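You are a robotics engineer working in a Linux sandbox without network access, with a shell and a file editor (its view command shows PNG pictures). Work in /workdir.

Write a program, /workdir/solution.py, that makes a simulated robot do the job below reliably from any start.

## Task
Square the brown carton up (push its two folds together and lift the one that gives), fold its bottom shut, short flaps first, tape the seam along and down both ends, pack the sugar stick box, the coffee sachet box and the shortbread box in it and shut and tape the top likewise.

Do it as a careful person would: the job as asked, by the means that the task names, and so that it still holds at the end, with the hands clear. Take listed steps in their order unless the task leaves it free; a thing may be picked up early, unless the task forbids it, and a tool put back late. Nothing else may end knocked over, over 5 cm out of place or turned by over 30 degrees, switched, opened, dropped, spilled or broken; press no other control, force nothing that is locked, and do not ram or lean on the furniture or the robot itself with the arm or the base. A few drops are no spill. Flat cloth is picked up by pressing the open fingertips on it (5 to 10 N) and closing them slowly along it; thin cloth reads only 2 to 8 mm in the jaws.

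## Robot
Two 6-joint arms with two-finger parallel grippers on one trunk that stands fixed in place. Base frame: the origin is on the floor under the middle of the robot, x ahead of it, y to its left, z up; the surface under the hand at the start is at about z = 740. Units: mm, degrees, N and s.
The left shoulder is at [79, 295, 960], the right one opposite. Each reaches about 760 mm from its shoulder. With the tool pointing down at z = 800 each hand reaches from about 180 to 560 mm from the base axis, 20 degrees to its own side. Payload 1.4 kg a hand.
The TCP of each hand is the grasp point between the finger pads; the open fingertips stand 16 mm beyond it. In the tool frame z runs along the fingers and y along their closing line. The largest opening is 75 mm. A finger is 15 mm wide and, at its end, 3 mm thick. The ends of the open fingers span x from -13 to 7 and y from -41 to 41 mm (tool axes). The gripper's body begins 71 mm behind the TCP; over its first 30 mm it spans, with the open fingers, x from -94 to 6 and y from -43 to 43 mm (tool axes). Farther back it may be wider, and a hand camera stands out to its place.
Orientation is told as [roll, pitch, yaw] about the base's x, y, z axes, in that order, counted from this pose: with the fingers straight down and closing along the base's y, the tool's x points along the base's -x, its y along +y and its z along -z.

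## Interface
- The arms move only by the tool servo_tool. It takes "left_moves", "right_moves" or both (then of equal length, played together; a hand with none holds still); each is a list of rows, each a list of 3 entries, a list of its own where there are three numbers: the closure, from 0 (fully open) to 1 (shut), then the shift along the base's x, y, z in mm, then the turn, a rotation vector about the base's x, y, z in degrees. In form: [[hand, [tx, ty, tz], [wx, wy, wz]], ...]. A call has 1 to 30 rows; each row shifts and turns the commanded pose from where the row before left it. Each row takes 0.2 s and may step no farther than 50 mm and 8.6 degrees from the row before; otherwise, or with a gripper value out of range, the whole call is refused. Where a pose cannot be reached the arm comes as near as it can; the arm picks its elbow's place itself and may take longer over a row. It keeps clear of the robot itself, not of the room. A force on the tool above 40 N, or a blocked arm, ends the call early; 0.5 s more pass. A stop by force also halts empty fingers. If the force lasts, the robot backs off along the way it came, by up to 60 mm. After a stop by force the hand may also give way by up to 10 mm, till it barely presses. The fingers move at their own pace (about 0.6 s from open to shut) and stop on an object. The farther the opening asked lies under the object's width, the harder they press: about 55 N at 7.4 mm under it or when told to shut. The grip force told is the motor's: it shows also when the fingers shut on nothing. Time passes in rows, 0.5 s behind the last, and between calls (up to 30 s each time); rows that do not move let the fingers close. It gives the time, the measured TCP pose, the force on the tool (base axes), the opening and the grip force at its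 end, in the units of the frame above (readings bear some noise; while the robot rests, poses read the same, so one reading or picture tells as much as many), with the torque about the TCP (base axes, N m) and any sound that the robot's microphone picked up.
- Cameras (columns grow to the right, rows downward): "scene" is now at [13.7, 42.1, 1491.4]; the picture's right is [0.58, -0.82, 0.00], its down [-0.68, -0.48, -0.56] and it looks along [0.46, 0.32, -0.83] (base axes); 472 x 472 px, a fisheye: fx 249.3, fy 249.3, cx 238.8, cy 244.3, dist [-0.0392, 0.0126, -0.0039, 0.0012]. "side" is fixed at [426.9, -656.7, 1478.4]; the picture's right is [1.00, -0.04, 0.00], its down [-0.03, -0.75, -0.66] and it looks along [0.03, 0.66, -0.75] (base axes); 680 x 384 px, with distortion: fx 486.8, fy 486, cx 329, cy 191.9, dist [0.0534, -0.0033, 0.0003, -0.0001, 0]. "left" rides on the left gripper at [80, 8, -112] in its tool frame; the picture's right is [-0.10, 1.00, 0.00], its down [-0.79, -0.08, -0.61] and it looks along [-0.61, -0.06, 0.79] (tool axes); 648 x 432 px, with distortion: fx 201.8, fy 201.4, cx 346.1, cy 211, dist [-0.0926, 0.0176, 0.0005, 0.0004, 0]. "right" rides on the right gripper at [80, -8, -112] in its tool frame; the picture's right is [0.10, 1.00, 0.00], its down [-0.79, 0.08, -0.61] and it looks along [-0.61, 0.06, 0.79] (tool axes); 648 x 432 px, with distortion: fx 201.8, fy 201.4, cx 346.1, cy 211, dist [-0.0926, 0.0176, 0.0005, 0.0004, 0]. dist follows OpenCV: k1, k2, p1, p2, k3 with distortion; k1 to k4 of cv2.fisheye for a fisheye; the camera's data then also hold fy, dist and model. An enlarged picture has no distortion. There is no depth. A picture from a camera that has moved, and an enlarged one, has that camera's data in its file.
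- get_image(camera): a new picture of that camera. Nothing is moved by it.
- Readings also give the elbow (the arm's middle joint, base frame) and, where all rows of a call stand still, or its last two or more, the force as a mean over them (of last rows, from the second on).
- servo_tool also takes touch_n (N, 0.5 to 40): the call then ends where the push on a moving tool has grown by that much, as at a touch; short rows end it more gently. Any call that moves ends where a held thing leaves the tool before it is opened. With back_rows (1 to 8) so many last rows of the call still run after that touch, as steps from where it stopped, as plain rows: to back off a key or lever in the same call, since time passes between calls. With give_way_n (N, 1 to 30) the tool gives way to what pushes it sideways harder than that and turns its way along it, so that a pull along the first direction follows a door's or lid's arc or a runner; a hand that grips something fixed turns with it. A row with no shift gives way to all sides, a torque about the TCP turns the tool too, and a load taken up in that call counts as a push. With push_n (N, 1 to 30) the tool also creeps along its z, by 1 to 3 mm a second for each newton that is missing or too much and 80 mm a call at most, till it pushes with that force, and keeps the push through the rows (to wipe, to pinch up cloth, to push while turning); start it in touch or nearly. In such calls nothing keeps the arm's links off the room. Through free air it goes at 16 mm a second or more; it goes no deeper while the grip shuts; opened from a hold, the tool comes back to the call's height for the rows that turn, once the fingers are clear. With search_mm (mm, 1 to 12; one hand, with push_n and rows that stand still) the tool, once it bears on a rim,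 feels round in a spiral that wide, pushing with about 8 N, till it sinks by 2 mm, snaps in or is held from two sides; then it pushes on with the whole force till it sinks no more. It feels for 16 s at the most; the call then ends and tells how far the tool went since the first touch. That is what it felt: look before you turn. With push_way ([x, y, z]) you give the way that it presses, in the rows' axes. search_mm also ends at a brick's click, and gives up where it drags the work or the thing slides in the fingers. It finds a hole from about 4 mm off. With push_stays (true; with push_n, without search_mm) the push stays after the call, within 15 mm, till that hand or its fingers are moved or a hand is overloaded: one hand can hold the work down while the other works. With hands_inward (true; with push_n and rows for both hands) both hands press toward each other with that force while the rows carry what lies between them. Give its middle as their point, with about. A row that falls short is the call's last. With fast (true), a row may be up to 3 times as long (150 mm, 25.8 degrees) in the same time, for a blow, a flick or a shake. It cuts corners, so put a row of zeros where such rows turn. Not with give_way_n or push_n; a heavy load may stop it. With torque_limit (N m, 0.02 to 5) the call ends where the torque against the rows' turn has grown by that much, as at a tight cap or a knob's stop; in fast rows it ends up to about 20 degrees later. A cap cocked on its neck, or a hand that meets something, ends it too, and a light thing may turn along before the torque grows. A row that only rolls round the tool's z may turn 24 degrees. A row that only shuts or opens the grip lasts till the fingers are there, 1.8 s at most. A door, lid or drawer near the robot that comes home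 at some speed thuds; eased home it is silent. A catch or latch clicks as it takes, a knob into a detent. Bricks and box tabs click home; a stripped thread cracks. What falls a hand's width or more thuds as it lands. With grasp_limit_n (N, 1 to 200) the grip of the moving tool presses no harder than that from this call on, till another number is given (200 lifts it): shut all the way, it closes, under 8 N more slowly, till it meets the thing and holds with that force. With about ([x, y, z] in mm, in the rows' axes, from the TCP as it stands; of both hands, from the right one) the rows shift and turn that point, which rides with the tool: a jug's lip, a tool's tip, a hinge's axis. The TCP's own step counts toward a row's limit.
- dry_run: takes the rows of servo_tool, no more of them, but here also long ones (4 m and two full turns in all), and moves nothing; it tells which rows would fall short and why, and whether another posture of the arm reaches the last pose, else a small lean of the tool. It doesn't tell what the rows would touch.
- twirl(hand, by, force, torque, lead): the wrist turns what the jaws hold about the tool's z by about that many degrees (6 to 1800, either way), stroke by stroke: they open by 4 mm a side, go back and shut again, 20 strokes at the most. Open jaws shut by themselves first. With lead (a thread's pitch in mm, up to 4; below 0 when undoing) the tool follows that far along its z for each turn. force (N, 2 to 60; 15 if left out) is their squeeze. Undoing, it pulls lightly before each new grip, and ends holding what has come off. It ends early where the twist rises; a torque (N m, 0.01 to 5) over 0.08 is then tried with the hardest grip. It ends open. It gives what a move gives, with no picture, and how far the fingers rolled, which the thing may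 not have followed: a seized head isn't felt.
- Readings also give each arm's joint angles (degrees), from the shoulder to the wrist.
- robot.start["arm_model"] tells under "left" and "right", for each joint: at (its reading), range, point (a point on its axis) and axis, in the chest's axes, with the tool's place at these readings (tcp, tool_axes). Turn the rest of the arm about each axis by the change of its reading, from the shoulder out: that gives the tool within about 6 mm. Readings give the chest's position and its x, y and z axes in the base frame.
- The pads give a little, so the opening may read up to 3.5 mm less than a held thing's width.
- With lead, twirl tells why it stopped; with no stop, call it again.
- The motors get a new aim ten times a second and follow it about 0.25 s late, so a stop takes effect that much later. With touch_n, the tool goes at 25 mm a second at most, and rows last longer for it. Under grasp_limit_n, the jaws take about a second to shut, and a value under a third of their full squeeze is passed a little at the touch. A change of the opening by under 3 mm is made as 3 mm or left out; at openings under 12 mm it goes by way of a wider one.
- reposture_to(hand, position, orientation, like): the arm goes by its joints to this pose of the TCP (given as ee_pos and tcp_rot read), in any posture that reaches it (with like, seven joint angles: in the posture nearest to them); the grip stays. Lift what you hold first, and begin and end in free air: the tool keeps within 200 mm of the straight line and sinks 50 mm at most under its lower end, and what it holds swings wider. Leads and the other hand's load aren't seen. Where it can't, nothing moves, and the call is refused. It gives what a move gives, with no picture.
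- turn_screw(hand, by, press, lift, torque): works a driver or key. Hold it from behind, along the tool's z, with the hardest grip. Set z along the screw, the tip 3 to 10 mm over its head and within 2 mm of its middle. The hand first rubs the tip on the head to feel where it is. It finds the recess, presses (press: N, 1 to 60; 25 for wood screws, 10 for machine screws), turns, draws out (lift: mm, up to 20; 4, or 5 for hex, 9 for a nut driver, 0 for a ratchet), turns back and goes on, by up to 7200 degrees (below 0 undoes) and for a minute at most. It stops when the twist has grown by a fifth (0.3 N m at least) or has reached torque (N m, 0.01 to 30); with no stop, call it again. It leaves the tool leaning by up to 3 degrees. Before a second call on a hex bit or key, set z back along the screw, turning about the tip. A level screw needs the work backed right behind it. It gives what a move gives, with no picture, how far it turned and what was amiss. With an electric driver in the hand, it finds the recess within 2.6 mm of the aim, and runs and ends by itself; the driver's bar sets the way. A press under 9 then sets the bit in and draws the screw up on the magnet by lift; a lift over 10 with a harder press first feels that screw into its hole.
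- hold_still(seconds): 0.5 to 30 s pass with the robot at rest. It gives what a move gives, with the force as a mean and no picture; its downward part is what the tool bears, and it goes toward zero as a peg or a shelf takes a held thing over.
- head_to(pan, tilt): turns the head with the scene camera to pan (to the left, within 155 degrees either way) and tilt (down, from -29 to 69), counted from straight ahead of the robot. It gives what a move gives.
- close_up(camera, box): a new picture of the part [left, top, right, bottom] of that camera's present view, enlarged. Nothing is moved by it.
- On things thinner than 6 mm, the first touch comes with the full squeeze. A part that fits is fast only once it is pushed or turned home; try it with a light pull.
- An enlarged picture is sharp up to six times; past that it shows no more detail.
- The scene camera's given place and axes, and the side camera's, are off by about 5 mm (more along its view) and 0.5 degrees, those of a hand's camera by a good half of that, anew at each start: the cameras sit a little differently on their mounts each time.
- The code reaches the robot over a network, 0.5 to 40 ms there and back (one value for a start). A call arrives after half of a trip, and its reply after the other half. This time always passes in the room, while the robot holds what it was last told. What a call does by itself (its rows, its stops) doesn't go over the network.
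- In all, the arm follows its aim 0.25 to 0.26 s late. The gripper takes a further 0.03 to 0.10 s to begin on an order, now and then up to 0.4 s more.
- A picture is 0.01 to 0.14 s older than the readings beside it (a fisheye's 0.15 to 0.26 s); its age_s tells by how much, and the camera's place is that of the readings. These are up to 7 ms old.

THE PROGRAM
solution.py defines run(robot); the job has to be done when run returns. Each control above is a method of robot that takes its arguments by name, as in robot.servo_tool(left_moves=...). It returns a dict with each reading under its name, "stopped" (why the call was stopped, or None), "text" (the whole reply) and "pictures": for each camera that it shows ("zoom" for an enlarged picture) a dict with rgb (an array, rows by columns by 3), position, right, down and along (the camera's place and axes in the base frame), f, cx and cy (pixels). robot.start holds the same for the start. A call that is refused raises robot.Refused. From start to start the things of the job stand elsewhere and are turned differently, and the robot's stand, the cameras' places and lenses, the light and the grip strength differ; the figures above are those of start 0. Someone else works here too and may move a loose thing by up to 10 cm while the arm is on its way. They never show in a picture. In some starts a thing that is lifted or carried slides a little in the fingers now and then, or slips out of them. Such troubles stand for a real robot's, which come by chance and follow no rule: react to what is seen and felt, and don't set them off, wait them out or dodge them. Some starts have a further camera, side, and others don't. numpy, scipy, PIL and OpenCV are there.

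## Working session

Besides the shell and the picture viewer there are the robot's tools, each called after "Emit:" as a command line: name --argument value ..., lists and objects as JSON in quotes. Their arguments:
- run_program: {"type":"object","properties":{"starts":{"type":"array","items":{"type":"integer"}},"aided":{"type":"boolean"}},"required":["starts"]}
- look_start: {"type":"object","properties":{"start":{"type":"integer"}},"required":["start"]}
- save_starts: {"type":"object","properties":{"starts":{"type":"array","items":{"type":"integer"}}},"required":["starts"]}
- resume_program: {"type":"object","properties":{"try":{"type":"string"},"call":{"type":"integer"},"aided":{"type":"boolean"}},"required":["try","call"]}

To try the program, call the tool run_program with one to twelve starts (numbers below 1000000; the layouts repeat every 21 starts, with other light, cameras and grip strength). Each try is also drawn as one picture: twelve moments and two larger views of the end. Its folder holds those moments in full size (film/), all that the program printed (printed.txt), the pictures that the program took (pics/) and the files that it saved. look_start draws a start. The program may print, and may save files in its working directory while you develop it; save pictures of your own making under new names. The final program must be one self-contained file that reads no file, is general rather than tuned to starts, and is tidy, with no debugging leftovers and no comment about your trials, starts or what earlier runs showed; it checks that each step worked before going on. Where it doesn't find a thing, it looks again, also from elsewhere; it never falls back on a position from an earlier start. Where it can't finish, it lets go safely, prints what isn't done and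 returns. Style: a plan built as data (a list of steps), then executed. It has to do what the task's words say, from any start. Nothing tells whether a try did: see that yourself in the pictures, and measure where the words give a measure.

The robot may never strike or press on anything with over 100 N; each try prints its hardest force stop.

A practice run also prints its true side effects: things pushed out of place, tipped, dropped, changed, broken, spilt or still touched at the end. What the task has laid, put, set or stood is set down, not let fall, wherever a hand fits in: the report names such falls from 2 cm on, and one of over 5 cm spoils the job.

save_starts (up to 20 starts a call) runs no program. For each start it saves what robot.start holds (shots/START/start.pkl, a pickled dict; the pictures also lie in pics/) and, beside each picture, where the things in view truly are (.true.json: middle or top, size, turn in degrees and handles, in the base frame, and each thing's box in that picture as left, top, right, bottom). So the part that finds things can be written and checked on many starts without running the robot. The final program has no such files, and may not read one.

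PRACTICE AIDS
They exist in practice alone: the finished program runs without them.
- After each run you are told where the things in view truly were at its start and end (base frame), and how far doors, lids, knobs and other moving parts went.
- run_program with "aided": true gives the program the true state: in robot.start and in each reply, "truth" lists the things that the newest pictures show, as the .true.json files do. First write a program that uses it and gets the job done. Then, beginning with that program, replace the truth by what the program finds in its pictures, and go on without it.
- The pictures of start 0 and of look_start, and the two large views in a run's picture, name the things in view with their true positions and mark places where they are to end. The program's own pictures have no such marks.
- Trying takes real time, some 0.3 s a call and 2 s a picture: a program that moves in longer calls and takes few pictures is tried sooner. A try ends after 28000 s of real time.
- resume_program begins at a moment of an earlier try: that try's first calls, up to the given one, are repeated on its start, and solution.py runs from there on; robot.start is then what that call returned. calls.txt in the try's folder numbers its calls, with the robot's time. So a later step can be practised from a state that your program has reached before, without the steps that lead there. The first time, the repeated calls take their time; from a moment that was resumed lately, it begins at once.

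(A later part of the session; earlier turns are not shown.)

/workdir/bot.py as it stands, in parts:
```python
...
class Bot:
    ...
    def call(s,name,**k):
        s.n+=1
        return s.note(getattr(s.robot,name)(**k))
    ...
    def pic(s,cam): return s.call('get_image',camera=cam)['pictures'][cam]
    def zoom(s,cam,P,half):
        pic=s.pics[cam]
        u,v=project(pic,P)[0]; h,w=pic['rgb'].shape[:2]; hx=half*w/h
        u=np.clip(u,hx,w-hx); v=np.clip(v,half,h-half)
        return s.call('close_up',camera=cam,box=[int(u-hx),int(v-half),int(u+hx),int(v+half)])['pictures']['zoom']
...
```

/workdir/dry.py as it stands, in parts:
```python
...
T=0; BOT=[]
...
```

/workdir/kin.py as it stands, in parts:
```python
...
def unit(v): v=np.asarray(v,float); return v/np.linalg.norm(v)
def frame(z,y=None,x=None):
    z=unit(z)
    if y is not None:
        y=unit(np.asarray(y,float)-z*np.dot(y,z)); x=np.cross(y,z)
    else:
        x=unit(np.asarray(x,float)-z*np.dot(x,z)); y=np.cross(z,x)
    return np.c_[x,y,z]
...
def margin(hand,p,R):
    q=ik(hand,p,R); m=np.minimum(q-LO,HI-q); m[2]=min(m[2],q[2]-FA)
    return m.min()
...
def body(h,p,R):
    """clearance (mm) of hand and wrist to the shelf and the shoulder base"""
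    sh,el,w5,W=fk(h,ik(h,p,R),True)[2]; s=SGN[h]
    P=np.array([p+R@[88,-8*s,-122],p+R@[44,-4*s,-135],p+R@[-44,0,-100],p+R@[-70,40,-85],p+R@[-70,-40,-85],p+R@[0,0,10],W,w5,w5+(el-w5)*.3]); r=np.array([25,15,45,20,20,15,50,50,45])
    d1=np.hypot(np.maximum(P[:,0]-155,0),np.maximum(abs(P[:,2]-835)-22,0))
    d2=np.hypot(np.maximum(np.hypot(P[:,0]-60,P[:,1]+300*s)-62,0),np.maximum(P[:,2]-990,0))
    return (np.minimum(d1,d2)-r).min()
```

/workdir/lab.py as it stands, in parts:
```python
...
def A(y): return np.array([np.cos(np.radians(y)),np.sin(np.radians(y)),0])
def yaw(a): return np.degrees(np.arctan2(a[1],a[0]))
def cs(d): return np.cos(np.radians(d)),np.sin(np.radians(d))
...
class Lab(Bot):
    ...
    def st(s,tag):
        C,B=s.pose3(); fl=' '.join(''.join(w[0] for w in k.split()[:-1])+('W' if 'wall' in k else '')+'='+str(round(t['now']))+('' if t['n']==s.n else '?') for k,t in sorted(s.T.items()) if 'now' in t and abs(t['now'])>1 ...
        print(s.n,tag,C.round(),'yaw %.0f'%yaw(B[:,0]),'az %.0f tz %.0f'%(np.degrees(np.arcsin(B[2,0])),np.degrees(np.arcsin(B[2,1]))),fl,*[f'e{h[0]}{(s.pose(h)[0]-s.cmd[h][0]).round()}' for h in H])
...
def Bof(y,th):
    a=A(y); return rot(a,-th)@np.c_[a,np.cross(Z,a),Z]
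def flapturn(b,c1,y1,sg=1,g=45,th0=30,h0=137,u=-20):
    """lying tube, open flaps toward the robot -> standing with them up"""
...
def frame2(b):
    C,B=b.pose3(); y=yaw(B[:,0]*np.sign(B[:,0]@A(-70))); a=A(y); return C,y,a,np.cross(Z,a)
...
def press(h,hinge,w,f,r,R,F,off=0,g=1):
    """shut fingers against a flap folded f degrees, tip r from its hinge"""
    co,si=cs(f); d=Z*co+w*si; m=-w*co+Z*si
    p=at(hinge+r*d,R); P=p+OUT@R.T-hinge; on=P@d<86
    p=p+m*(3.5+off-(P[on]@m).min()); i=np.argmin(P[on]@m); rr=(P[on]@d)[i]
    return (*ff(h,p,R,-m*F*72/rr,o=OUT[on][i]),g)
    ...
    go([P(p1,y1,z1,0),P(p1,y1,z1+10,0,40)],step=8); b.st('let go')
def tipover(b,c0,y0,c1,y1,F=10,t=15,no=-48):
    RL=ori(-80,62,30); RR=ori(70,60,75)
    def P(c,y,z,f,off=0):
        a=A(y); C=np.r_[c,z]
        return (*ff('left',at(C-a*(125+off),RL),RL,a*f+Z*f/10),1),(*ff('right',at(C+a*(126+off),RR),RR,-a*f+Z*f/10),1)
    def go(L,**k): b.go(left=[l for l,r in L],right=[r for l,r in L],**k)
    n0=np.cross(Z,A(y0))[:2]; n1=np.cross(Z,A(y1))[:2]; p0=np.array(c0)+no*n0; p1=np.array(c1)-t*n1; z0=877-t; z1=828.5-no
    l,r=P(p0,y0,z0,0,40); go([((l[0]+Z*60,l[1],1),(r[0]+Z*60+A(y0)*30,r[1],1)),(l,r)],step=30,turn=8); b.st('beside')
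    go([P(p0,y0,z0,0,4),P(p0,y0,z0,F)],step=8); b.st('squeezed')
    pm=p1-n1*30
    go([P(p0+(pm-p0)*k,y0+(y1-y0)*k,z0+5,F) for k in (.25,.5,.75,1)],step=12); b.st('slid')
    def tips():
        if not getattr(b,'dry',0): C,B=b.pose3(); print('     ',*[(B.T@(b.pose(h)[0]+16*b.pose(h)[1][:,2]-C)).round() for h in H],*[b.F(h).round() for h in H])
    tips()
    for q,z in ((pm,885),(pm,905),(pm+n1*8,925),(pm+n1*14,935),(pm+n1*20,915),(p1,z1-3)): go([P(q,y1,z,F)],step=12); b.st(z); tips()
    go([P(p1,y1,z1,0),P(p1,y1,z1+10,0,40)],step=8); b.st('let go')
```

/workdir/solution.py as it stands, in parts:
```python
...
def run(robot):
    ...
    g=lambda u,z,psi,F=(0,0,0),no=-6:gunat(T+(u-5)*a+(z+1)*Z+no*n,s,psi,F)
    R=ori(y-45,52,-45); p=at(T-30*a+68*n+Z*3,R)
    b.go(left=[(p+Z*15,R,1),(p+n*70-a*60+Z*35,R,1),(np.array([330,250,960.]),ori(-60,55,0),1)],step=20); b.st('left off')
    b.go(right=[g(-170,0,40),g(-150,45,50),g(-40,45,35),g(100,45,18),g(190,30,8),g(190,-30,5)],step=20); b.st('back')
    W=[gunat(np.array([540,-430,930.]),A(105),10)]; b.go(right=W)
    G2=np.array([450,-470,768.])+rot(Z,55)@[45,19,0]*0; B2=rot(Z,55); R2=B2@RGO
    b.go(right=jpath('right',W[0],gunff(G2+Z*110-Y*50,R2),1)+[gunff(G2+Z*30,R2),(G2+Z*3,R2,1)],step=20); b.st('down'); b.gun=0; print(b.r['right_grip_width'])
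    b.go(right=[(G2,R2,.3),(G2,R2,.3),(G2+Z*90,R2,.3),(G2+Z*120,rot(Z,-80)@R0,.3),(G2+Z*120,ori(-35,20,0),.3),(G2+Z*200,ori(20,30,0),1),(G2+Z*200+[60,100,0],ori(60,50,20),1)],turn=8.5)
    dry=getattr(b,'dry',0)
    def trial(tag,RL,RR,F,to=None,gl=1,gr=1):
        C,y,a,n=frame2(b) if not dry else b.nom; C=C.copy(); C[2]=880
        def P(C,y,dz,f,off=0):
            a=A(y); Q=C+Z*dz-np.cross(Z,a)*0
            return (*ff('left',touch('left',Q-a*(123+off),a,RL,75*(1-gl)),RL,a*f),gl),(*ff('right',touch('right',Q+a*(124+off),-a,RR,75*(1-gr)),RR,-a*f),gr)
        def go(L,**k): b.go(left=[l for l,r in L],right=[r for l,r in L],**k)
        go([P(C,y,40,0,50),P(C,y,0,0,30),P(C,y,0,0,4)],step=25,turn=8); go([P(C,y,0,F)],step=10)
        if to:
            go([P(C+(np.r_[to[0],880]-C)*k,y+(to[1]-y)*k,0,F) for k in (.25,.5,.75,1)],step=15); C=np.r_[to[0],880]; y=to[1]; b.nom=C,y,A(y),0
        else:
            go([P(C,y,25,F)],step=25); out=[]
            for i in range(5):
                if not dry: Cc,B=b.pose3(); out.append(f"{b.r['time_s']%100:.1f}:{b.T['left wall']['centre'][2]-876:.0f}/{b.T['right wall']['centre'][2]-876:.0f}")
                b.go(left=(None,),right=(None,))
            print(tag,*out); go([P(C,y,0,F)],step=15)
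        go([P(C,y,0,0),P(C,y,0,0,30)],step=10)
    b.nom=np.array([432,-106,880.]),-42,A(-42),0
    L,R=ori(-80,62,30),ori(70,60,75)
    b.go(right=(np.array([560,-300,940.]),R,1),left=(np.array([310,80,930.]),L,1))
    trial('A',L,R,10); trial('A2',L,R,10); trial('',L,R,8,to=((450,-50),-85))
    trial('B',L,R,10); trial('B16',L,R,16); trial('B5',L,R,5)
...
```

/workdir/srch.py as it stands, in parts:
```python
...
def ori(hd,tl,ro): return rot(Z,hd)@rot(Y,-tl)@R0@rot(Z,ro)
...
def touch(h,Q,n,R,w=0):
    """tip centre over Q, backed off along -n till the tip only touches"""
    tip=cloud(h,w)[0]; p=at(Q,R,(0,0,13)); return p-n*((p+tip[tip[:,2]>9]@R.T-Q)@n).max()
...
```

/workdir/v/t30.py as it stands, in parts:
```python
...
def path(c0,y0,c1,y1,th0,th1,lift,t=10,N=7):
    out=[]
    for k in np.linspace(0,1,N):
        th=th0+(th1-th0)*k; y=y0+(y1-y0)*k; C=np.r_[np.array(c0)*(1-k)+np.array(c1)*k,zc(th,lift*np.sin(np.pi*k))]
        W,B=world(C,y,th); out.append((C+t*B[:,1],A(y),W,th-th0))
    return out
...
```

View /workdir/v/a.png

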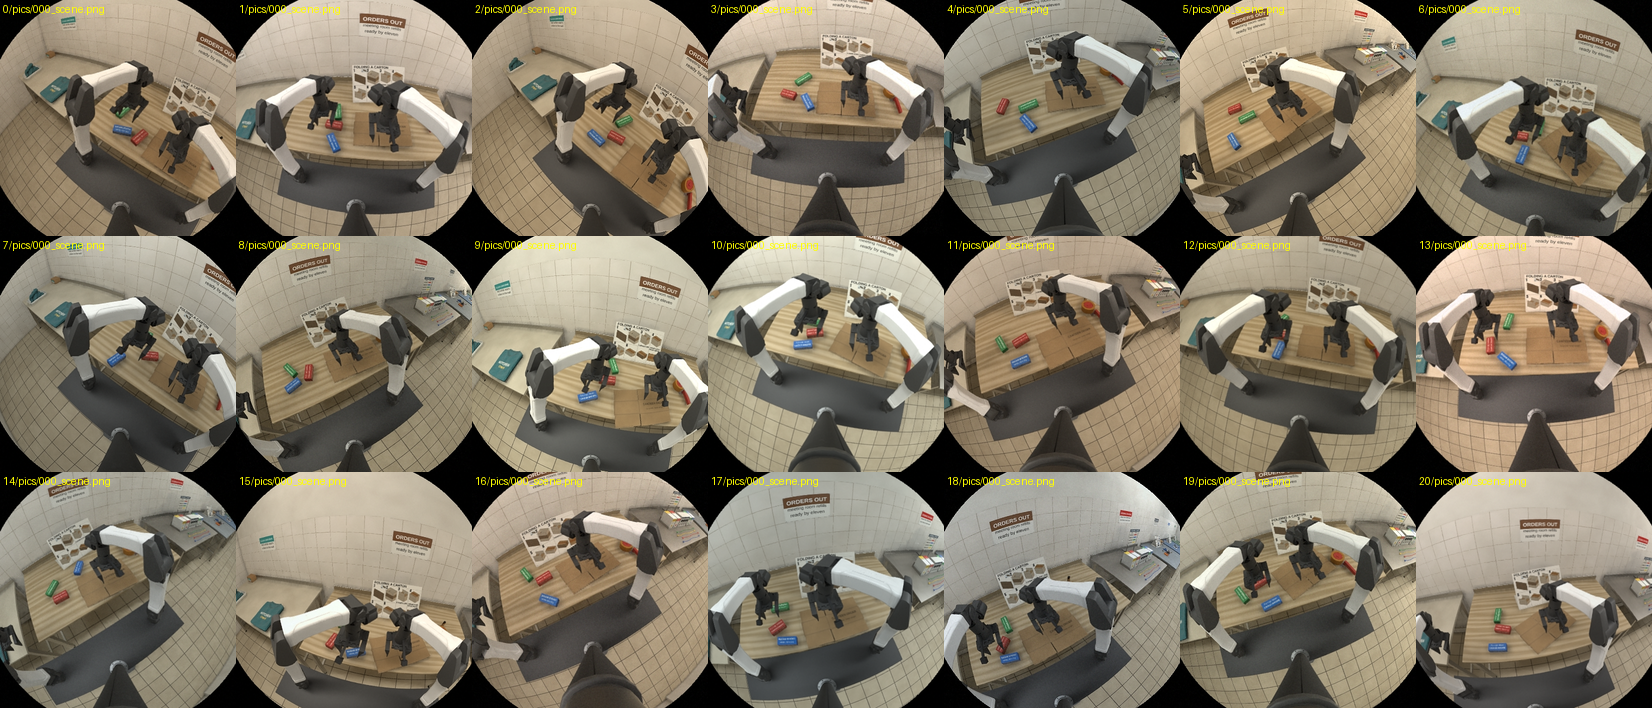

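```bash
cd /workdir; cat > v/t32.py <<'EOF'
import sys; sys.path.insert(0,'/workdir')
from lab import *
def poses(h,c0,y0,c1,y1,g,th0,u,h0):
    sg=1 if h=='left' else -1
    def tool(y,th):
        a,t,n=Bof(y,th).T; c,s=cs(g); return frame(t*c+sg*a*s,y=sg*n)
    C0=np.r_[c0,828.5]; G=np.array([-sg*u,-112,87.]); B0=Bof(y0,0); E=C0-88.5*Z+h0*B0[:,1]
    tipped=lambda th:E+Bof(y0,th)@([0,-h0,88.5]+G)
    R=tool(y0,th0); p=tipped(0); W=[(p-R[:,2]*70+Z*60,R),(p-R[:,2]*70,R),(p-R[:,1]*20*sg,R),(tipped(th0),R)]
    Ca=tipped(th0)-Bof(y0,th0)@G
    for k in np.linspace(0,1,5)[1:]:
        th=th0+(90-th0)*k; B=Bof(y0+(y1-y0)*k,th); c,s=cs(th); C=Ca*(1-k)+np.r_[c1,0]*k; C[2]=740+h0*s+88.5*c+20*min(1,k*4)
        W.append((C+B@G,tool(y0+(y1-y0)*k,th)))
    return W
def sc(h,*k): return [round(min(margin(h,*w),body(h,*w))) for w in poses(h,*k)]
for c0,y0,h0 in (((425,-110),-42,54),((466,-18),-87,137),((335,-5),-90,137),((480,-160),-102,137),((470,-80),-60,137),((340,-130),-77,137)):
    for h in H:
        res=[(min(v),g,th0,u,v) for g in (35,45,55,65) for th0 in (20,30,40) for u in (20,45,70) for v in [sc(h,c0,y0,(390,-50),-85,g,th0,u,h0)]]
        print(c0,y0,h,max(res),'std',sc(h,c0,y0,(390,-50),-85,55,30,60,h0))
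EOF
python3 v/t32.py; cat v/erect025.py; cat runs/037_start1/solution.py; cat runs/026_start1/solution.py runs/032_start1/solution.py
```

```text
(425, -110) -42 left (32, 65, 40, 20, [32, 32, 37, 55, 57, 57, 53, 37]) std [19, 19, 24, 35, 57, 55, 60, 42]
(425, -110) -42 right (-34, 45, 20, 70, [-33, -23, -15, -34, -28, 4, 25, 25]) std [-42, -32, -21, -38, -38, -3, 21, 30]
(466, -18) -87 left (22, 45, 40, 20, [32, 22, 27, 50, 57, 46, 34, 28]) std [14, 0, 12, 45, 52, 53, 48, 42]
(466, -18) -87 right (14, 65, 40, 45, [24, 14, 14, 33, 30, 28, 25, 20]) std [15, 3, 8, 38, 41, 39, 28, 11]
(335, -5) -90 left (12, 45, 40, 20, [25, 12, 12, 50, 60, 52, 39, 28]) std [9, -30, -43, 25, 49, 55, 48, 42]
(335, -5) -90 right (10, 45, 40, 20, [24, 11, 10, 49, 55, 47, 29, 10]) std [7, -37, -50, 24, 48, 43, 34, 11]
(480, -160) -102 left (37, 65, 40, 20, [44, 38, 41, 44, 44, 43, 40, 37]) std [34, 27, 34, 43, 51, 53, 48, 42]
(480, -160) -102 right (8, 45, 40, 20, [23, 10, 8, 42, 44, 39, 24, 10]) std [14, 0, -26, 36, 37, 37, 27, 11]
(470, -80) -60 left (44, 55, 40, 20, [50, 49, 54, 67, 72, 67, 55, 44]) std [42, 38, 44, 56, 65, 71, 54, 42]
(470, -80) -60 right (-15, 35, 40, 20, [-15, -15, 4, 16, 25, 20, 6, -1]) std [-38, -38, -62, -23, 0, 16, 13, 11]
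(340, -130) -77 left (33, 55, 30, 20, [40, 34, 33, 53, 66, 72, 57, 44]) std [33, 25, 28, 44, 59, 69, 54, 42]
(340, -130) -77 right (-24, 55, 20, 70, [-19, -10, -24, -18, 9, 22, 24, 9]) std [-21, -18, -53, 2, 16, 25, 23, 11]
import sys,warnings; sys.path.insert(0,'/workdir'); warnings.simplefilter('ignore')
from bot import *
def run(robot):
    b=Bot(robot); b.call('head_to',pan=-10,tilt=52); b.pic('scene')
    T=b.T['brown carton']; c=np.array(T['centre']); c[2]=740; y=np.radians(T['yaw']); a=np.array([np.cos(y),np.sin(y),0]); t=np.cross(Z,a)
    RL=rot(t,-32)@rot(a,0)@frame(-Z,y=-a); RR=rot(t,-4)@frame(-Z,y=-a)
    print(RL[:,2],RR[:,2])
    oL=(0,-3,16); oR=(0,5,6)
    Lf=c-a*120; Rf=c+a*290
    pl=at(Lf+Z*3.2,RL,oL); pr=at(Rf+Z*12,RR,oR)
    b.go(left=[(pl-a*12+Z*120,RL,1),(pl-a*12+Z*12,)],right=[(pr+a*15+Z*120,RR,1),(pr+a*15+Z*12,)],step=40,turn=8)
    b.go(left=ff('left',pl-a*12,RL,-Z*4),right=(pr+a*15,),step=8)
    b.go(left=ff('left',pl+a*4,RL,-Z*3+a*3),step=8); b.angles()
    b.go(left=ff('left',pl+a*4,RL,-Z*14+a*3),step=8); b.angles()
    pl=b.pose('left')[0]
    for f,dz in ((5,0),(12,10),(16,12),(20,14),(24,16),(28,18),(28,30)):
        b.go(left=ff('left',pl,RL,-Z*14+a*f*.7),right=[ff('right',pr+Z*dz,RR,-a*f,oR),(None,),(None,)],step=10,tag=f'f{f} dz{dz}'); b.angles()
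        print('      tilt L',rv(RL,b.pose('left')[1])@t,'R',rv(RR,b.pose('right')[1])@t,'dR',(b.pose('right')[0]-pr)@np.c_[a,t,Z],'dL',(b.pose('left')[0]-pl)@np.c_[a,t,Z])
import sys; sys.path.insert(0,'/workdir')
from lab import *
def run(robot):
    b=Lab(robot); b.resume('032_start1',18)
    b.go(left=[(b.cmd['left'][0]+[0,40,80],),([300,350,950],R0)],step=40); b.st('left away')
    C,B=b.pose3(); a=A(yaw(B[:,0])); t=np.cross(Z,a); hinge=C*[1,1,0]+a*120+Z*743.5; o=np.array([0,6,-2.])
    def P(al,down,side):
        c,s=cs(al); R=rot(a,33)@rot(t,-45+max(0,al-90)*.25)@frame(-Z,y=-a)
        return ff('right',at(hinge+170*(a*c+Z*s)+a*3.5*s+Z*2,R,o),R,-a*side*s-Z*down,o)
    lo=90
    for goal in (120,135,150):
        b.go(right=[P(x,8,2.5) for x in np.linspace(lo,goal,10)],step=10); b.st(f'goal {goal}')
        b.call('hold_still',seconds=20); b.st('  held')
        b.go(right=[P(x,np.interp(x,[95,goal],[3,4]),1) for x in np.linspace(goal,95,10)],step=10); b.st('  back')
        if goal==150: break
        b.go(right=[P(x,0,0) for x in np.linspace(95,60,8)],step=10); b.st('  let go')
        b.go(right=[P(x,np.interp(x,[60,90],[2,8]),2) for x in np.linspace(60,90,8)],step=10); b.st('  again')
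        C,B=b.pose3(); hinge=np.array(b.T['brown carton']['centre'])*[1,1,0]+a*120+Z*743.5
    p=b.cmd['right'][0]; b.go(right=(p+a*40+Z*50,),step=10); b.st('off')
    b.call('hold_still',seconds=20); b.st('  free')
import sys,warnings; sys.path.insert(0,'/workdir'); warnings.simplefilter('ignore')
from bot import *
def run(robot):
    b=Bot(robot); b.resume('025_start1',13)
    c=np.array([472,-63,740.]); y=np.radians(-86); a=np.array([np.cos(y),np.sin(y),0]); t=np.cross(Z,a)
    RL=rot(t,-32)@frame(-Z,y=-a); RR=rot(t,-4)@frame(-Z,y=-a)
    oL=(0,-3,16); oR=(0,5,4)
    def P(al,s=170,h=None):
        x=np.radians(al); return (c+a*120+Z*3.5 if h is None else h)+s*(a*np.cos(x)+Z*np.sin(x))
    def st():
        T=b.T['brown carton']; print('     al',b.T['right wall']['now'],b.T['left wall']['now'],T['centre'],T['yaw'],T['tilt'])
    Lf=c-a*120; pl=at(Lf+Z*3.2,RL,oL)
    b.go(left=ff('left',pl,RL,-Z*6+a*3),right=ff('right',at(P(13)+Z*3,RR,oR),RR,-a*5,oR),step=15); st()
    b.go(right=[ff('right',at(P(x)+Z*2,RR,oR),RR,unit(Lf-P(x))*np.interp(x,[13,60,90],[5,4,2]),oR) for x in range(20,91,5)],step=15); st()
    RL2=rot(t,-80)@frame(-Z,y=-a)
    b.go(left=[(at(Lf+Z*10-a*3,RL,oL),RL),(at(Lf+Z*70-a*3,RL,oL),),(at(Lf+Z*70-a*3,RL2,oL),RL2)],step=15); st(); b.pic('side')
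    def both(al,push):
        x=np.radians(al); h=Lf+a*240+Z*3.5-a*66/np.tan(x); R=rot(t,-4-max(0,al-90)*.5)@frame(-Z,y=-a)
        return ff('right',at(P(al,h=h)+a*2,R,oR),R,(-a*np.sin(x)+Z*np.cos(x)-Z*.5)*push,oR)
    for goal in (110,125,140):
        b.go(right=[both(x,2) for x in np.linspace(90,goal,8)],step=15); st()
        if goal==140: b.pic('side')
        b.go(right=[both(x,0) for x in np.linspace(goal,75,10)],step=15); st()
        b.call('hold_still',seconds=2); st()
import sys,warnings; sys.path.insert(0,'/workdir'); warnings.simplefilter('ignore')
from bot import *
def run(robot):
    b=Bot(robot); b.resume('026_start1',15); b.show=lambda *a: None
    c=np.array([474,-65,740.]); y=np.radians(-85); a=np.array([np.cos(y),np.sin(y),0]); t=np.cross(Z,a)
    RL=rot(t,-32)@frame(-Z,y=-a)
    oL=(0,-3,16); oR=np.array([0,6,-2.])
    def st(tag):
        T=b.T['brown carton']; print(b.n,tag,'al',b.T['right wall']['now'],T['centre'],T['yaw'],T['tilt'],'lb',b.T['left bottom flap']['now'],b.T['left bottom flap']['n']==b.n,'eL',b.pose('left')[0]-b.cmd['left'][0],'eR',b.pose('right')[0]-b.cmd['right'][0])
        return T['tilt']<4 and b.T['right wall']['now']>75
    Lf=c-a*120; pl=at(Lf+Z*3.2,RL,oL); C=c+a*123.5+Z*175
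    W=[]
    for k in np.linspace(.1,1,10):
        R=rot(a,33*k**.7)@rot(t,-4-41*k)@frame(-Z,y=-a); o=np.array([0,5,4])*(1-k)+oR*k
        W.append(ff('right',at(C,R,o),R,-a*2.5-Z*(2+6*k*k),o))
    b.go(right=W,step=10); ok=st('pressed'); b.pic('side')
    if not ok: return
    b.go(left=[(pl-a*15+Z*10,RL),(pl-a*50+Z*100,)],step=15)
    if not st('left off'): return
    def L(f):
        T=b.T['brown carton']; y=np.radians(T['yaw']); a=np.array([np.cos(y),np.sin(y),0]); t=np.cross(Z,a); c=np.array([*T['centre'][:2],740.])
        x=np.radians(f); Q=c-a*120-t*47+Z*50+65*(-t*np.cos(x)+a*np.sin(x))+(-a*np.cos(x)-t*np.sin(x))*6
        R=rot(Z,np.interp(f,[-20,0,30,60,90],[-55,-50,-45,-35,-30]))@rot(a,np.interp(f,[0,30,60,90,120],[50,55,60,62,65]))@frame(-Z,y=-a)@rot(Z,80)
        return at(Q,R),R
    p,R=L(-20); b.go(left=[(p+Z*60,R),(p,R)],step=25); st('ready')
    lo=-20
    for goal,back in ((30,-10),(60,0),(95,10)):
        b.go(left=[L(f) for f in np.linspace(lo,goal,8)],step=12)
        if not st(f'fold {goal}'): return
        if goal>90: b.pic('side')
        b.go(left=[L(f) for f in np.linspace(goal,back,8)],step=12); st('  back'); lo=back
        b.call('hold_still',seconds=4); st('  4 s')
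    b.go(left=[L(f) for f in np.linspace(lo,125,12)],step=12); st(f'fold 125')
    b.go(left=[L(f) for f in np.linspace(125,20,12)],step=12); st('  back')
    b.call('hold_still',seconds=4); st('  4 s')
```

```bash
cd /workdir
python3 - <<'EOF'
s=open('/workdir/lab.py').read()
s=s[:s.index("def tipover(")]+'''def tipover(b,c0,y,F=10,t=15,no=-50):
    RL=ori(y-42,62,30); RR=ori(y+112,60,75); a=A(y); n=np.cross(Z,a)
    def P(fw,z,f,off=0):
        C=np.r_[c0,z]+n*(no+fw)
        return (*ff('left',touch('left',C-a*(123+off),a,RL),RL,a*f+Z*f/15),1),(*ff('right',touch('right',C+a*(124+off),-a,RR),RR,-a*f+Z*f/15),1)
    def go(L,**k): b.go(left=[l for l,r in L],right=[r for l,r in L],**k)
    z0=877-t; z1=828.5-no
    go([P(0,z0+60,0,55),P(0,z0,0,35)],step=30,turn=8); b.st('beside')
    go([P(0,z0,0,4),P(0,z0,F)],step=8); b.st('squeezed')
    go([P(5,915,F),P(15,940,F),P(25,940,F),P(35,925,F),P(60,z1-3,F)],step=6); b.st('down')
    go([P(60,z1,0),P(60,z1+10,0,40)],step=8); b.st('let go')
def drag(b,h,name,goal,F=5):
    t=b.T[name]; c=np.array(t['centre']); L,W,Hh=t['size']; e=A(t['yaw']); J=np.array([60,300*-SGN[h],0]); e*=np.sign(e@(J-c)); Q=c+e*(L/2-25)+Z*Hh/2; G=np.r_[goal,Q[2]]
    def P(q,f,dz=0):
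        r=np.linalg.norm((q-J)[:2]); R=ori(yaw(q-J),np.interp(r,(350,450,600,720),(25,35,55,72)),55)
        return (*ff(h,touch(h,q+Z*dz,-Z,R),R,-Z*f+unit(G-Q)*f*.4*(q is not Q)),1)
    b.go(**{h:[P(Q,0,80),P(Q,0,10)]},step=35,turn=8); b.go(**{h:[P(Q,F)]},step=8)
    b.go(**{h:[P(Q+(G-Q)*k,F) for k in (.1,.4,.7,1)]},step=15); b.go(**{h:[P(G,0),P(G,0,80)]},step=20)
    print('dragged',c,t['yaw'],'->',b.T[name]['centre'],b.T[name]['yaw'])
def pack(b,name,no,z0,uc=40):
    t=b.T[name]; c=np.array(t['centre']); L,W,Hh=t['size']; e=A(t['yaw']); e*=np.sign(e@(np.array([60,300,0])-c)); off=35
    R=frame(-Z,x=e); p=c+e*off; p[2]=740+Hh-4
    b.go(left=[(p+Z*110,R,0),(p+Z*40,R,0)],step=35,turn=8); b.go(left=(p,R,0),step=12); b.go(left=(p,R,1),grasp_limit_n=25); print('width',b.r['left_grip_width'])
    C,y,a,n=frame2(b); R2=frame(-Z,x=-a); g=1-(W+8)/75
    q=lambda u,nn,z:np.r_[C[:2],0]+u*a+nn*n+Z*(z+Hh-4)
    b.go(left=[(p+Z*100,R,1),(q(-190,0,945),R2,1),(q(-65,0,945),R2,1)],step=25,turn=8); b.st('over'); print('   ',b.T[name]['centre'],b.T[name]['tilt'])
    b.go(left=[(q(-50,0,900),R2,1),(q(uc-off,0,850),R2,1),(q(uc-off,no,z0+25),R2,1)],step=12); b.st('in')
    b.go(left=(q(uc-off,no,z0-2),R2,1),step=6); b.st('down')
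    b.go(left=[(None,None,g),(None,None,g),(q(uc-off,no,z0+30),R2,g),(q(uc-off,0,850),R2,g),(q(-50,0,900),R2,g),(q(-65,0,935),R2,g),(q(-190,0,935),R2,0)],step=15); b.st('out')
    C,y,a,n=frame2(b); d=np.array(b.T[name]['centre'])-C; print('   ',name,'u,n,z',round(d@a),round(d@n),b.T[name]['centre'][2],'yaw',round(b.T[name]['yaw']-y),b.T[name]['tilt'],b.T[name]['n']==b.n)
'''
open('/workdir/lab.py','w').write(s)
s=open('/workdir/solution.py').read()
s=s[:s.index("    dry=getattr")]+'''    dry=getattr(b,'dry',0)
    tipover(b,(432,-106),-42)
    if dry:
        b.pose3=lambda:(np.array([450,-88,828.]),Bof(-42,0)); b.nom=np.array([375,-40,791.]),-85,A(-85),A(5)
        for k,c,y,sz in (('sugar stick box',[330,179,758.],31,(125,52,36)),('coffee sachet box',[462,198,760.],-96,(115,54,40)),('shortbread box',[582,190,757.],12,(135,50,34))): b.T[k]=dict(centre=c,yaw=y,size=sz,tilt=0,n=0)
    b.go(right=(np.array([400,-450,1000.]),ori(45,42,0),1),left=(b.cmd['left'][0]+Z*60+Y*20,))
    flapturn(b,(375,-40),-85,h0=54,g=55,th0=35,u=-30)
    b.go(left=[(b.cmd['left'][0]+Z*40+Y*60,),(np.array([330,200,950.]),R0)],step=30,turn=8); b.call('head_to',pan=5,tilt=60)
    pack(b,'sugar stick box',28,747.5); pack(b,'coffee sachet box',-33,747.5)
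    drag(b,'left','shortbread box',(420,230))
    if dry: b.T['shortbread box']['centre']=[460,230,757.]
    pack(b,'shortbread box',-10,787.5,45)
    b.go(left=(np.array([300,350,950.]),R0)); b.pic('scene'); b.zoom('scene',np.array([375,-40,800.]),55)
'''
open('/workdir/solution.py','w').write(s)
EOF
python3 dry.py 2>&1 | cut -c1-140 | grep -v ' t='
```

```text
0
0
width 0
!! margin  left -3.9 23 24 [ 45.5  44.3  43.8  91.9  90.  -39.5]
    [330, 179, 758.0] 0
!! margin  left -1.3 0 18 [ 45.8  44.3  46.4  89.3  90.  -39.2]
!! margin  left -0.8 18 28 [ 45.5  43.3  47.9  88.8  90.  -39.5]
    sugar stick box u,n,z -222 -26 758.0 yaw 116 0 False
width 0
!! margin  left -5.3 15 16 [ 45.5  44.8  42.   93.3  90.  -39.5]
    [462, 198, 760.0] 0
!! margin  left -2.5 0 19 [ 45.8  44.7  44.8  90.5  90.  -39.2]
!! margin  left -2.0 18 28 [ 45.5  43.6  46.3  90.   90.  -39.5]
    coffee sachet box u,n,z -230 107 760.0 yaw -11 0 False
dragged [582. 190. 757.] 12 -> [582, 190, 757.0] 12
width 0
!! margin  left -3.3 21 22 [ 45.5  44.   44.7  91.3  90.  -39.5]
    [460, 230, 757.0] 0
!! margin  left -0.7 0 15 [ 45.8  44.1  47.2  88.7  90.  -39.2]
!! margin  left -0.3 16 26 [ 45.5  43.1  48.6  88.3  90.  -39.5]
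    shortbread box u,n,z -262 108 757.0 yaw 97 0 False
```

```bash
cd /workdir; cat >> lab.py <<'EOF'
def eased(h,p,R,g,m=6):
    ax=np.cross(p-[60,-300*SGN[h],0],Z)
    for d in range(0,50,2):
        if margin(h,p,rot(ax,d)@R)>m: break
    return p,rot(ax,d)@R,g
EOF
python3 - <<'EOF'
s=open('/workdir/lab.py').read()
s=s.replace("(q(-65,0,945),R2,1)]","eased('left',q(-65,0,945),R2,1)]").replace("(q(-65,0,935),R2,g)","eased('left',q(-65,0,935),R2,g)")
open('/workdir/lab.py','w').write(s)
EOF
python3 dry.py 2>&1 | cut -c1-140 | grep '!!\|gap\|hit'
```

```text
!! margin  left 0.2 10 15 [ 50.9  65.4  26.8  87.8  90.  -34.1]
!! margin  left 0.2 7 26 [ 50.9  65.4  26.8  87.8  90.  -34.1]
```

Emit:
resume_program --try "077_start1" --call 126 --aided true

```text
start 1: the program ran to its end; ended at 552 s after 51 calls; force stops 0; side effects: order sugar on the floor; picture: runs/085_start1/film.png
truly, at the start (base frame, mm): brown carton middle [471.0, -60.0, 742.0], turned -88.0 degrees; sugar stick box middle [330.0, 179.0, 758.0], turned 31.0 degrees; brown carton inside top [427.0, -62.0, 828.0], turned -88.0 degrees; coffee sachet box middle [462.0, 197.0, 760.0], turned -97.0 degrees; shortbread box middle [582.0, 190.0, 757.0], turned 12.0 degrees; brown carton left bottom flap middle [380.0, -29.0, 749.0], turned to 0.0 degrees (shut 90.0, open 0.0); brown carton front bottom flap middle [377.0, -64.0, 742.0], turned to 0.0 degrees (shut 90.0, open 0.0); brown carton back bottom flap middle [384.0, -234.0, 752.0], turned to 0.0 degrees (shut 90.0, open 0.0); brown carton left wall middle [470.0, -25.0, 749.0], turned to 2.0 degrees (shut 90.0, open 0.0); brown carton right bottom flap middle [390.0, -269.0, 745.0], turned to -0.0 degrees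 (shut 90.0, open 0.0); brown carton back wall middle [478.0, -230.0, 752.0], turned to 178.0 degrees (shut 90.0, open 0.0); brown carton left top flap middle [559.0, -21.0, 749.0], turned to 0.0 degrees (shut 90.0, open 0.0); brown carton right wall middle [480.0, -265.0, 745.0], turned to 2.0 degrees (shut 90.0, open 0.0); brown carton front top flap middle [565.0, -56.0, 742.0], turned to 0.0 degrees (shut 90.0, open 0.0); brown carton back top flap middle [572.0, -226.0, 752.0], turned to 0.0 degrees (shut 90.0, open 0.0); brown carton right top flap middle [570.0, -261.0, 745.0], turned to -0.0 degrees (shut 90.0, open 0.0)
truly, at the end (base frame, mm): brown carton middle [551.0, 258.0, 793.0], turned -67.0 degrees; sugar stick box middle [63.0, 386.0, 18.0], turned -14.0 degrees; coffee sachet box middle [456.0, 191.0, 766.0], turned -65.0 degrees; shortbread box middle [644.0, 225.0, 757.0], turned 12.0 degrees; brown carton left top flap middle [432.0, 314.0, 877.0], turned to 29.1 degrees (shut 90.0, open 0.0); brown carton left wall middle [424.0, 333.0, 792.0], turned to 88.3 degrees (shut 90.0, open 0.0); brown carton back top flap middle [393.0, 185.0, 886.0], turned to 0.4 degrees (shut 90.0, open 0.0); brown carton back wall middle [393.0, 185.0, 792.0], turned to 91.7 degrees (shut 90.0, open 0.0); red tape gun middle [456.0, -423.0, 769.0], turned 57.0 degrees; brown carton left bottom flap middle [442.0, 294.0, 746.0], turned to 89.8 degrees (shut 90.0, open 0.0); brown carton front top flap middle [552.0, 258.0, 886.0], turned to -1.5 degrees (shut 90.0, open 0.0); brown carton back bottom flap middle [433.0, 202.0, 742.0], turned to 89.9 degrees (shut 90.0, open 0.0); brown carton front bottom flap middle [511.0, 241.0, 742.0], turned to 90.1 degrees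 (shut 90.0, open 0.0); brown carton right top flap middle [520.0, 109.0, 882.0], turned to -1.0 degrees (shut 90.0, open 0.0); brown carton right bottom flap middle [502.0, 149.0, 746.0], turned to 89.8 degrees (shut 90.0, open 0.0); brown carton right wall middle [520.0, 109.0, 792.0], turned to 88.3 degrees (shut 90.0, open 0.0)
truly, parts that move: brown carton left bottom flap turns from 90 (shut) to 0 (open) degrees: 0 at the start, 0 to 92.7 on the way, 89.8 at the end; brown carton front bottom flap turns from 90 (shut) to 0 (open) degrees: 0 at the start, 0 to 90.2 on the way, 90.1 at the end; brown carton back bottom flap turns from 90 (shut) to 0 (open) degrees: 0 at the start, 0 to 90.3 on the way, 89.9 at the end; brown carton left wall turns from 90 (shut) to 0 (open) degrees: 2 at the start, 2 to 88.4 on the way, 88.3 at the end; brown carton right bottom flap turns from 90 (shut) to 0 (open) degrees: -0 at the start, -0 to 90 on the way, 89.8 at the end; brown carton back wall turns from 90 (shut) to 0 (open) degrees: 178 at the start, 91.6 to 178 on the way, 91.7 at the end; brown carton left top flap turns from 90 (shut) to 0 (open) degrees: 0 at the start, 0 to 53.5 on the way, 29.1 at the end; brown carton right wall turns from 90 (shut) to 0 (open) degrees: 2 at the start, 2 to 88.4 on the way, 88.3 at the end
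8 758.0 yaw 113 0 True
width 50.4
160 over [424. -36. 792.] yaw -90 az 0 tz 90 bb=90 fb=90 lb=90 lt=22 lW=88 rb=90 el[ -5.   6. -34.] er[-0. -0.  0.]
    [417.0, 0.0, 954.0] 8
!! margin  left -34.2 10 19 [ 46.6  90.  -20.5   0.   90.  -43. ]
!!  None ['left hand out of reach, approached as far as the arm can: row 4 (row 4: joint 4 at its end (1 is at the shoulder); short by 6.0 mm and 1.0 degrees)']
161 in [424. -36. 792.] yaw -90 az 0 tz 90 bb=90 fb=90 lb=90 lt=22 lW=88 rb=90 el[0. 0. 0.] er[0. 0. 0.]
162 down [424. -36. 792.] yaw -90 az 0 tz 90 bb=90 fb=90 lb=90 lt=39 lW=88 rb=90 el[1. 4. 8.] er[0. 0. 0.]
!! margin  left -34.2 10 28 [ 46.6  90.  -20.5   0.   90.  -43. ]
!!  None ['left hand out of reach, approached as far as the arm can: row 9 (row 9: joint 4 at its end (1 is at the shoulder); short by 14.0 mm and 0.0 degrees)']
163 out [421. -44. 792.] yaw -91 az 0 tz 90 bb=90 fb=90 lb=90 lt=22 lW=88 rb=90 el[0. 0. 0.] er[0. 0. 0.]
    coffee sachet box u,n,z 22 -28 766.0 yaw 1 3 True
dragged [582. 190. 757.] 12.0 -> [629.0, 217.0, 757.0] 10.0
!! margin  left -83.4 9 12 [  8.   90.  -69.7   0.   90.   18. ]
!!  None ['left hand out of reach, approached as far as the arm can: row 8 (row 8: joint 4 at its end (1 is at the shoulder); short by 9.0 mm and 4.0 degrees)']
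!! margin  left -63.3 9 10 [  8.   90.  -49.6   0.   90.   18. ]
!!  None ['left hand out of reach, approached as far as the arm can: row 1 (row 1: joint 4 at its end (1 is at the shoulder); short by 9.0 mm and 2.0 degrees)']
!! margin  left -63.3 4 5 [  8.   90.  -49.6   0.   90.   18. ]
!!  None ["left hand out of reach, approached as far as the arm can: row 1 (row 1: the arm can't take that pose from this posture; short by 19.0 mm and 3.0 degrees)"]
width 43.6
!! margin  left -80.8 2 20 [  8.  90. -67.   0.  90.  18.]
!!  None ["left hand out of reach, approached as far as the arm can: row 1 (row 1: the arm can't take that pose from this posture; short by 15.0 mm and 6.0 degrees)"]
171 over [477. 228. 813.] yaw -71 az 0 tz 75 bb=90 fb=90 ft=-3 lb=90 lt=29 lW=88 rb=90 el[0. 0. 0.] er[0. 0. 0.]
    [641.0, 222.0, 757.0] 0
172 in [472. 221. 792.] yaw -67 az 0 tz 90 bb=90 fb=90 lb=90 lt=29 lW=88 rb=90 el[ 1.  4. -2.] er[0. 0. 0.]
173 down [472. 221. 792.] yaw -67 az 0 tz 90 bb=90 fb=90 lb=90 lt=29 lW=88 rb=90 el[2. 3. 0.] er[0. 0. 0.]
174 out [472. 221. 792.] yaw -67 az 0 tz 90 bb=90 fb=90 lb=90 lt=29 lW=88 rb=90 el[-1.  1. -5.] er[0. 0. 0.]
    shortbread box u,n,z 64 160 757.0 yaw 79 0 True
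```

```bash
cd /workdir; head -32 runs/085_start1/printed.txt | cut -c1-220 | tail -28
```

```text
134 beside [ 432. -106.  876.] yaw -42 az 0 tz -90 bb=90 fb=90 lb=93 lW=88 rb=90 el[ 2. -1.  3.] er[-4. -1. -2.]
135 squeezed [ 437. -108.  876.] yaw -41 az 0 tz -90 bb=90 fb=90 lb=93 lW=88 rb=90 el[-30.  13. -40.] er[ 25. -27.  -8.]
137 down [ 442. -107.  838.] yaw -41 az 0 tz 14 bb=90 fb=90 lb=90 lW=88 rb=90 el[-32.   4. -26.] er[ 32. -30.  11.]
138 let go [ 446. -100.  828.] yaw -45 az 0 tz -0 bb=90 fb=90 lb=90 lW=88 rb=90 el[ 2. -3.  1.] er[-3.  1. -1.]
140 before [ 446. -100.  828.] yaw -45 az 0 tz -0 bb=90 fb=90 lb=90 lW=88 rb=90 el[2. 0. 5.] er[-2.  0. -2.]
141 in [ 446. -100.  828.] yaw -45 az 0 tz -0 bb=90 fb=90 lb=90 lW=88 rb=90 el[0. 2. 0.] er[-2.  0. -2.]
142 hooked [478. -69. 842.] yaw -45 az 0 tz 26 bb=90 fb=90 ft=3 lb=90 lW=88 rb=90 el[-0. -3.  4.] er[-2.  0. -2.]
!!  stopped in row 2 (left hand): the held thing left the tool; the commanded pose is now the measured one []
143 shut [520. -62. 842.] yaw -49 az 0 tz 28 bb=90 fb=90 ft=-3 lb=90 lW=88 rb=90 el[0. 0. 0.] er[0. 0. 0.]
2.9
144 half [450. -64. 832.] yaw -68 az 1 tz 59 bb=90 fb=90 ft=-2 lb=90 lW=88 rb=90 el[ -0.   3. -11.] er[ 0.  0. -0.]
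145 turned [380. -66. 802.] yaw -86 az 3 tz 86 bb=90 fb=90 lb=90 lW=88 rb=90 el[-2.  3. -1.] er[ 0.  0. -0.]
146 down [382. -68. 797.] yaw -85 az 2 tz 88 bb=90 fb=90 ft=3 lb=90 lW=88 rb=90 el[ 1. -0. 15.] er[ 0.  0. -0.]
147 free [382. -69. 792.] yaw -85 az 0 tz 90 bb=90 fb=90 lb=90 lW=88 rb=90 el[-2. -0. -6.] er[ 0.  0. -0.]
width 52.0
!!  stopped in row 4 (left hand): the held thing left the tool; the commanded pose is now the measured one []
153 over [382. -69. 792.] yaw -85 az 0 tz 90 bb=90 fb=90 lb=90 lW=88 rb=90 el[0. 0. 0.] er[0. 0. 0.]
    [324.0, 179.0, 758.0] 0
!! margin  left -32.7 26 34 [ 52.1  90.  -18.9   0.   90.  -33. ]
!!  None ['left hand out of reach, approached as far as the arm can: row 20 (row 20: joint 4 at its end (1 is at the shoulder); short by 6.0 mm and 3.0 degrees)']
154 in [ 390. -150.  792.] yaw -84 az 0 tz 90 bb=90 fb=90 lb=90 lt=2 lW=88 rb=90 el[0. 0. 0.] er[0. 0. 0.]
!! margin  left -26.4 28 29 [ 49.6  90.  -12.7   0.   90.  -35.4]
!!  None ['left hand out of reach, approached as far as the arm can: row 22 (row 22: joint 4 at its end (1 is at the shoulder); short by 8.0 mm and 0.0 degrees)']
155 down [ 396. -169.  792.] yaw -86 az 0 tz 90 bb=90 fb=90 lb=90 lt=45 lW=88 rb=90 el[0. 0. 0.] er[0. 0. 0.]
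!! margin  left -32.7 11 29 [ 52.1  90.  -18.9   0.   90.  -33. ]
!!  None ['left hand out of reach, approached as far as the arm can: row 3 (row 3: joint 4 at its end (1 is at the shoulder); short by 26.0 mm and 0.0 degrees)']
156 out [ 391. -178.  792.] yaw -84 az 0 tz 90 bb=90 fb=90 lb=90 lt=44 lW=88 rb=90 el[0. 0. 0.] er[-0. -0.  0.]
    sugar stick box u,n,z -363 -28 758.0 yaw 113 0 True
```

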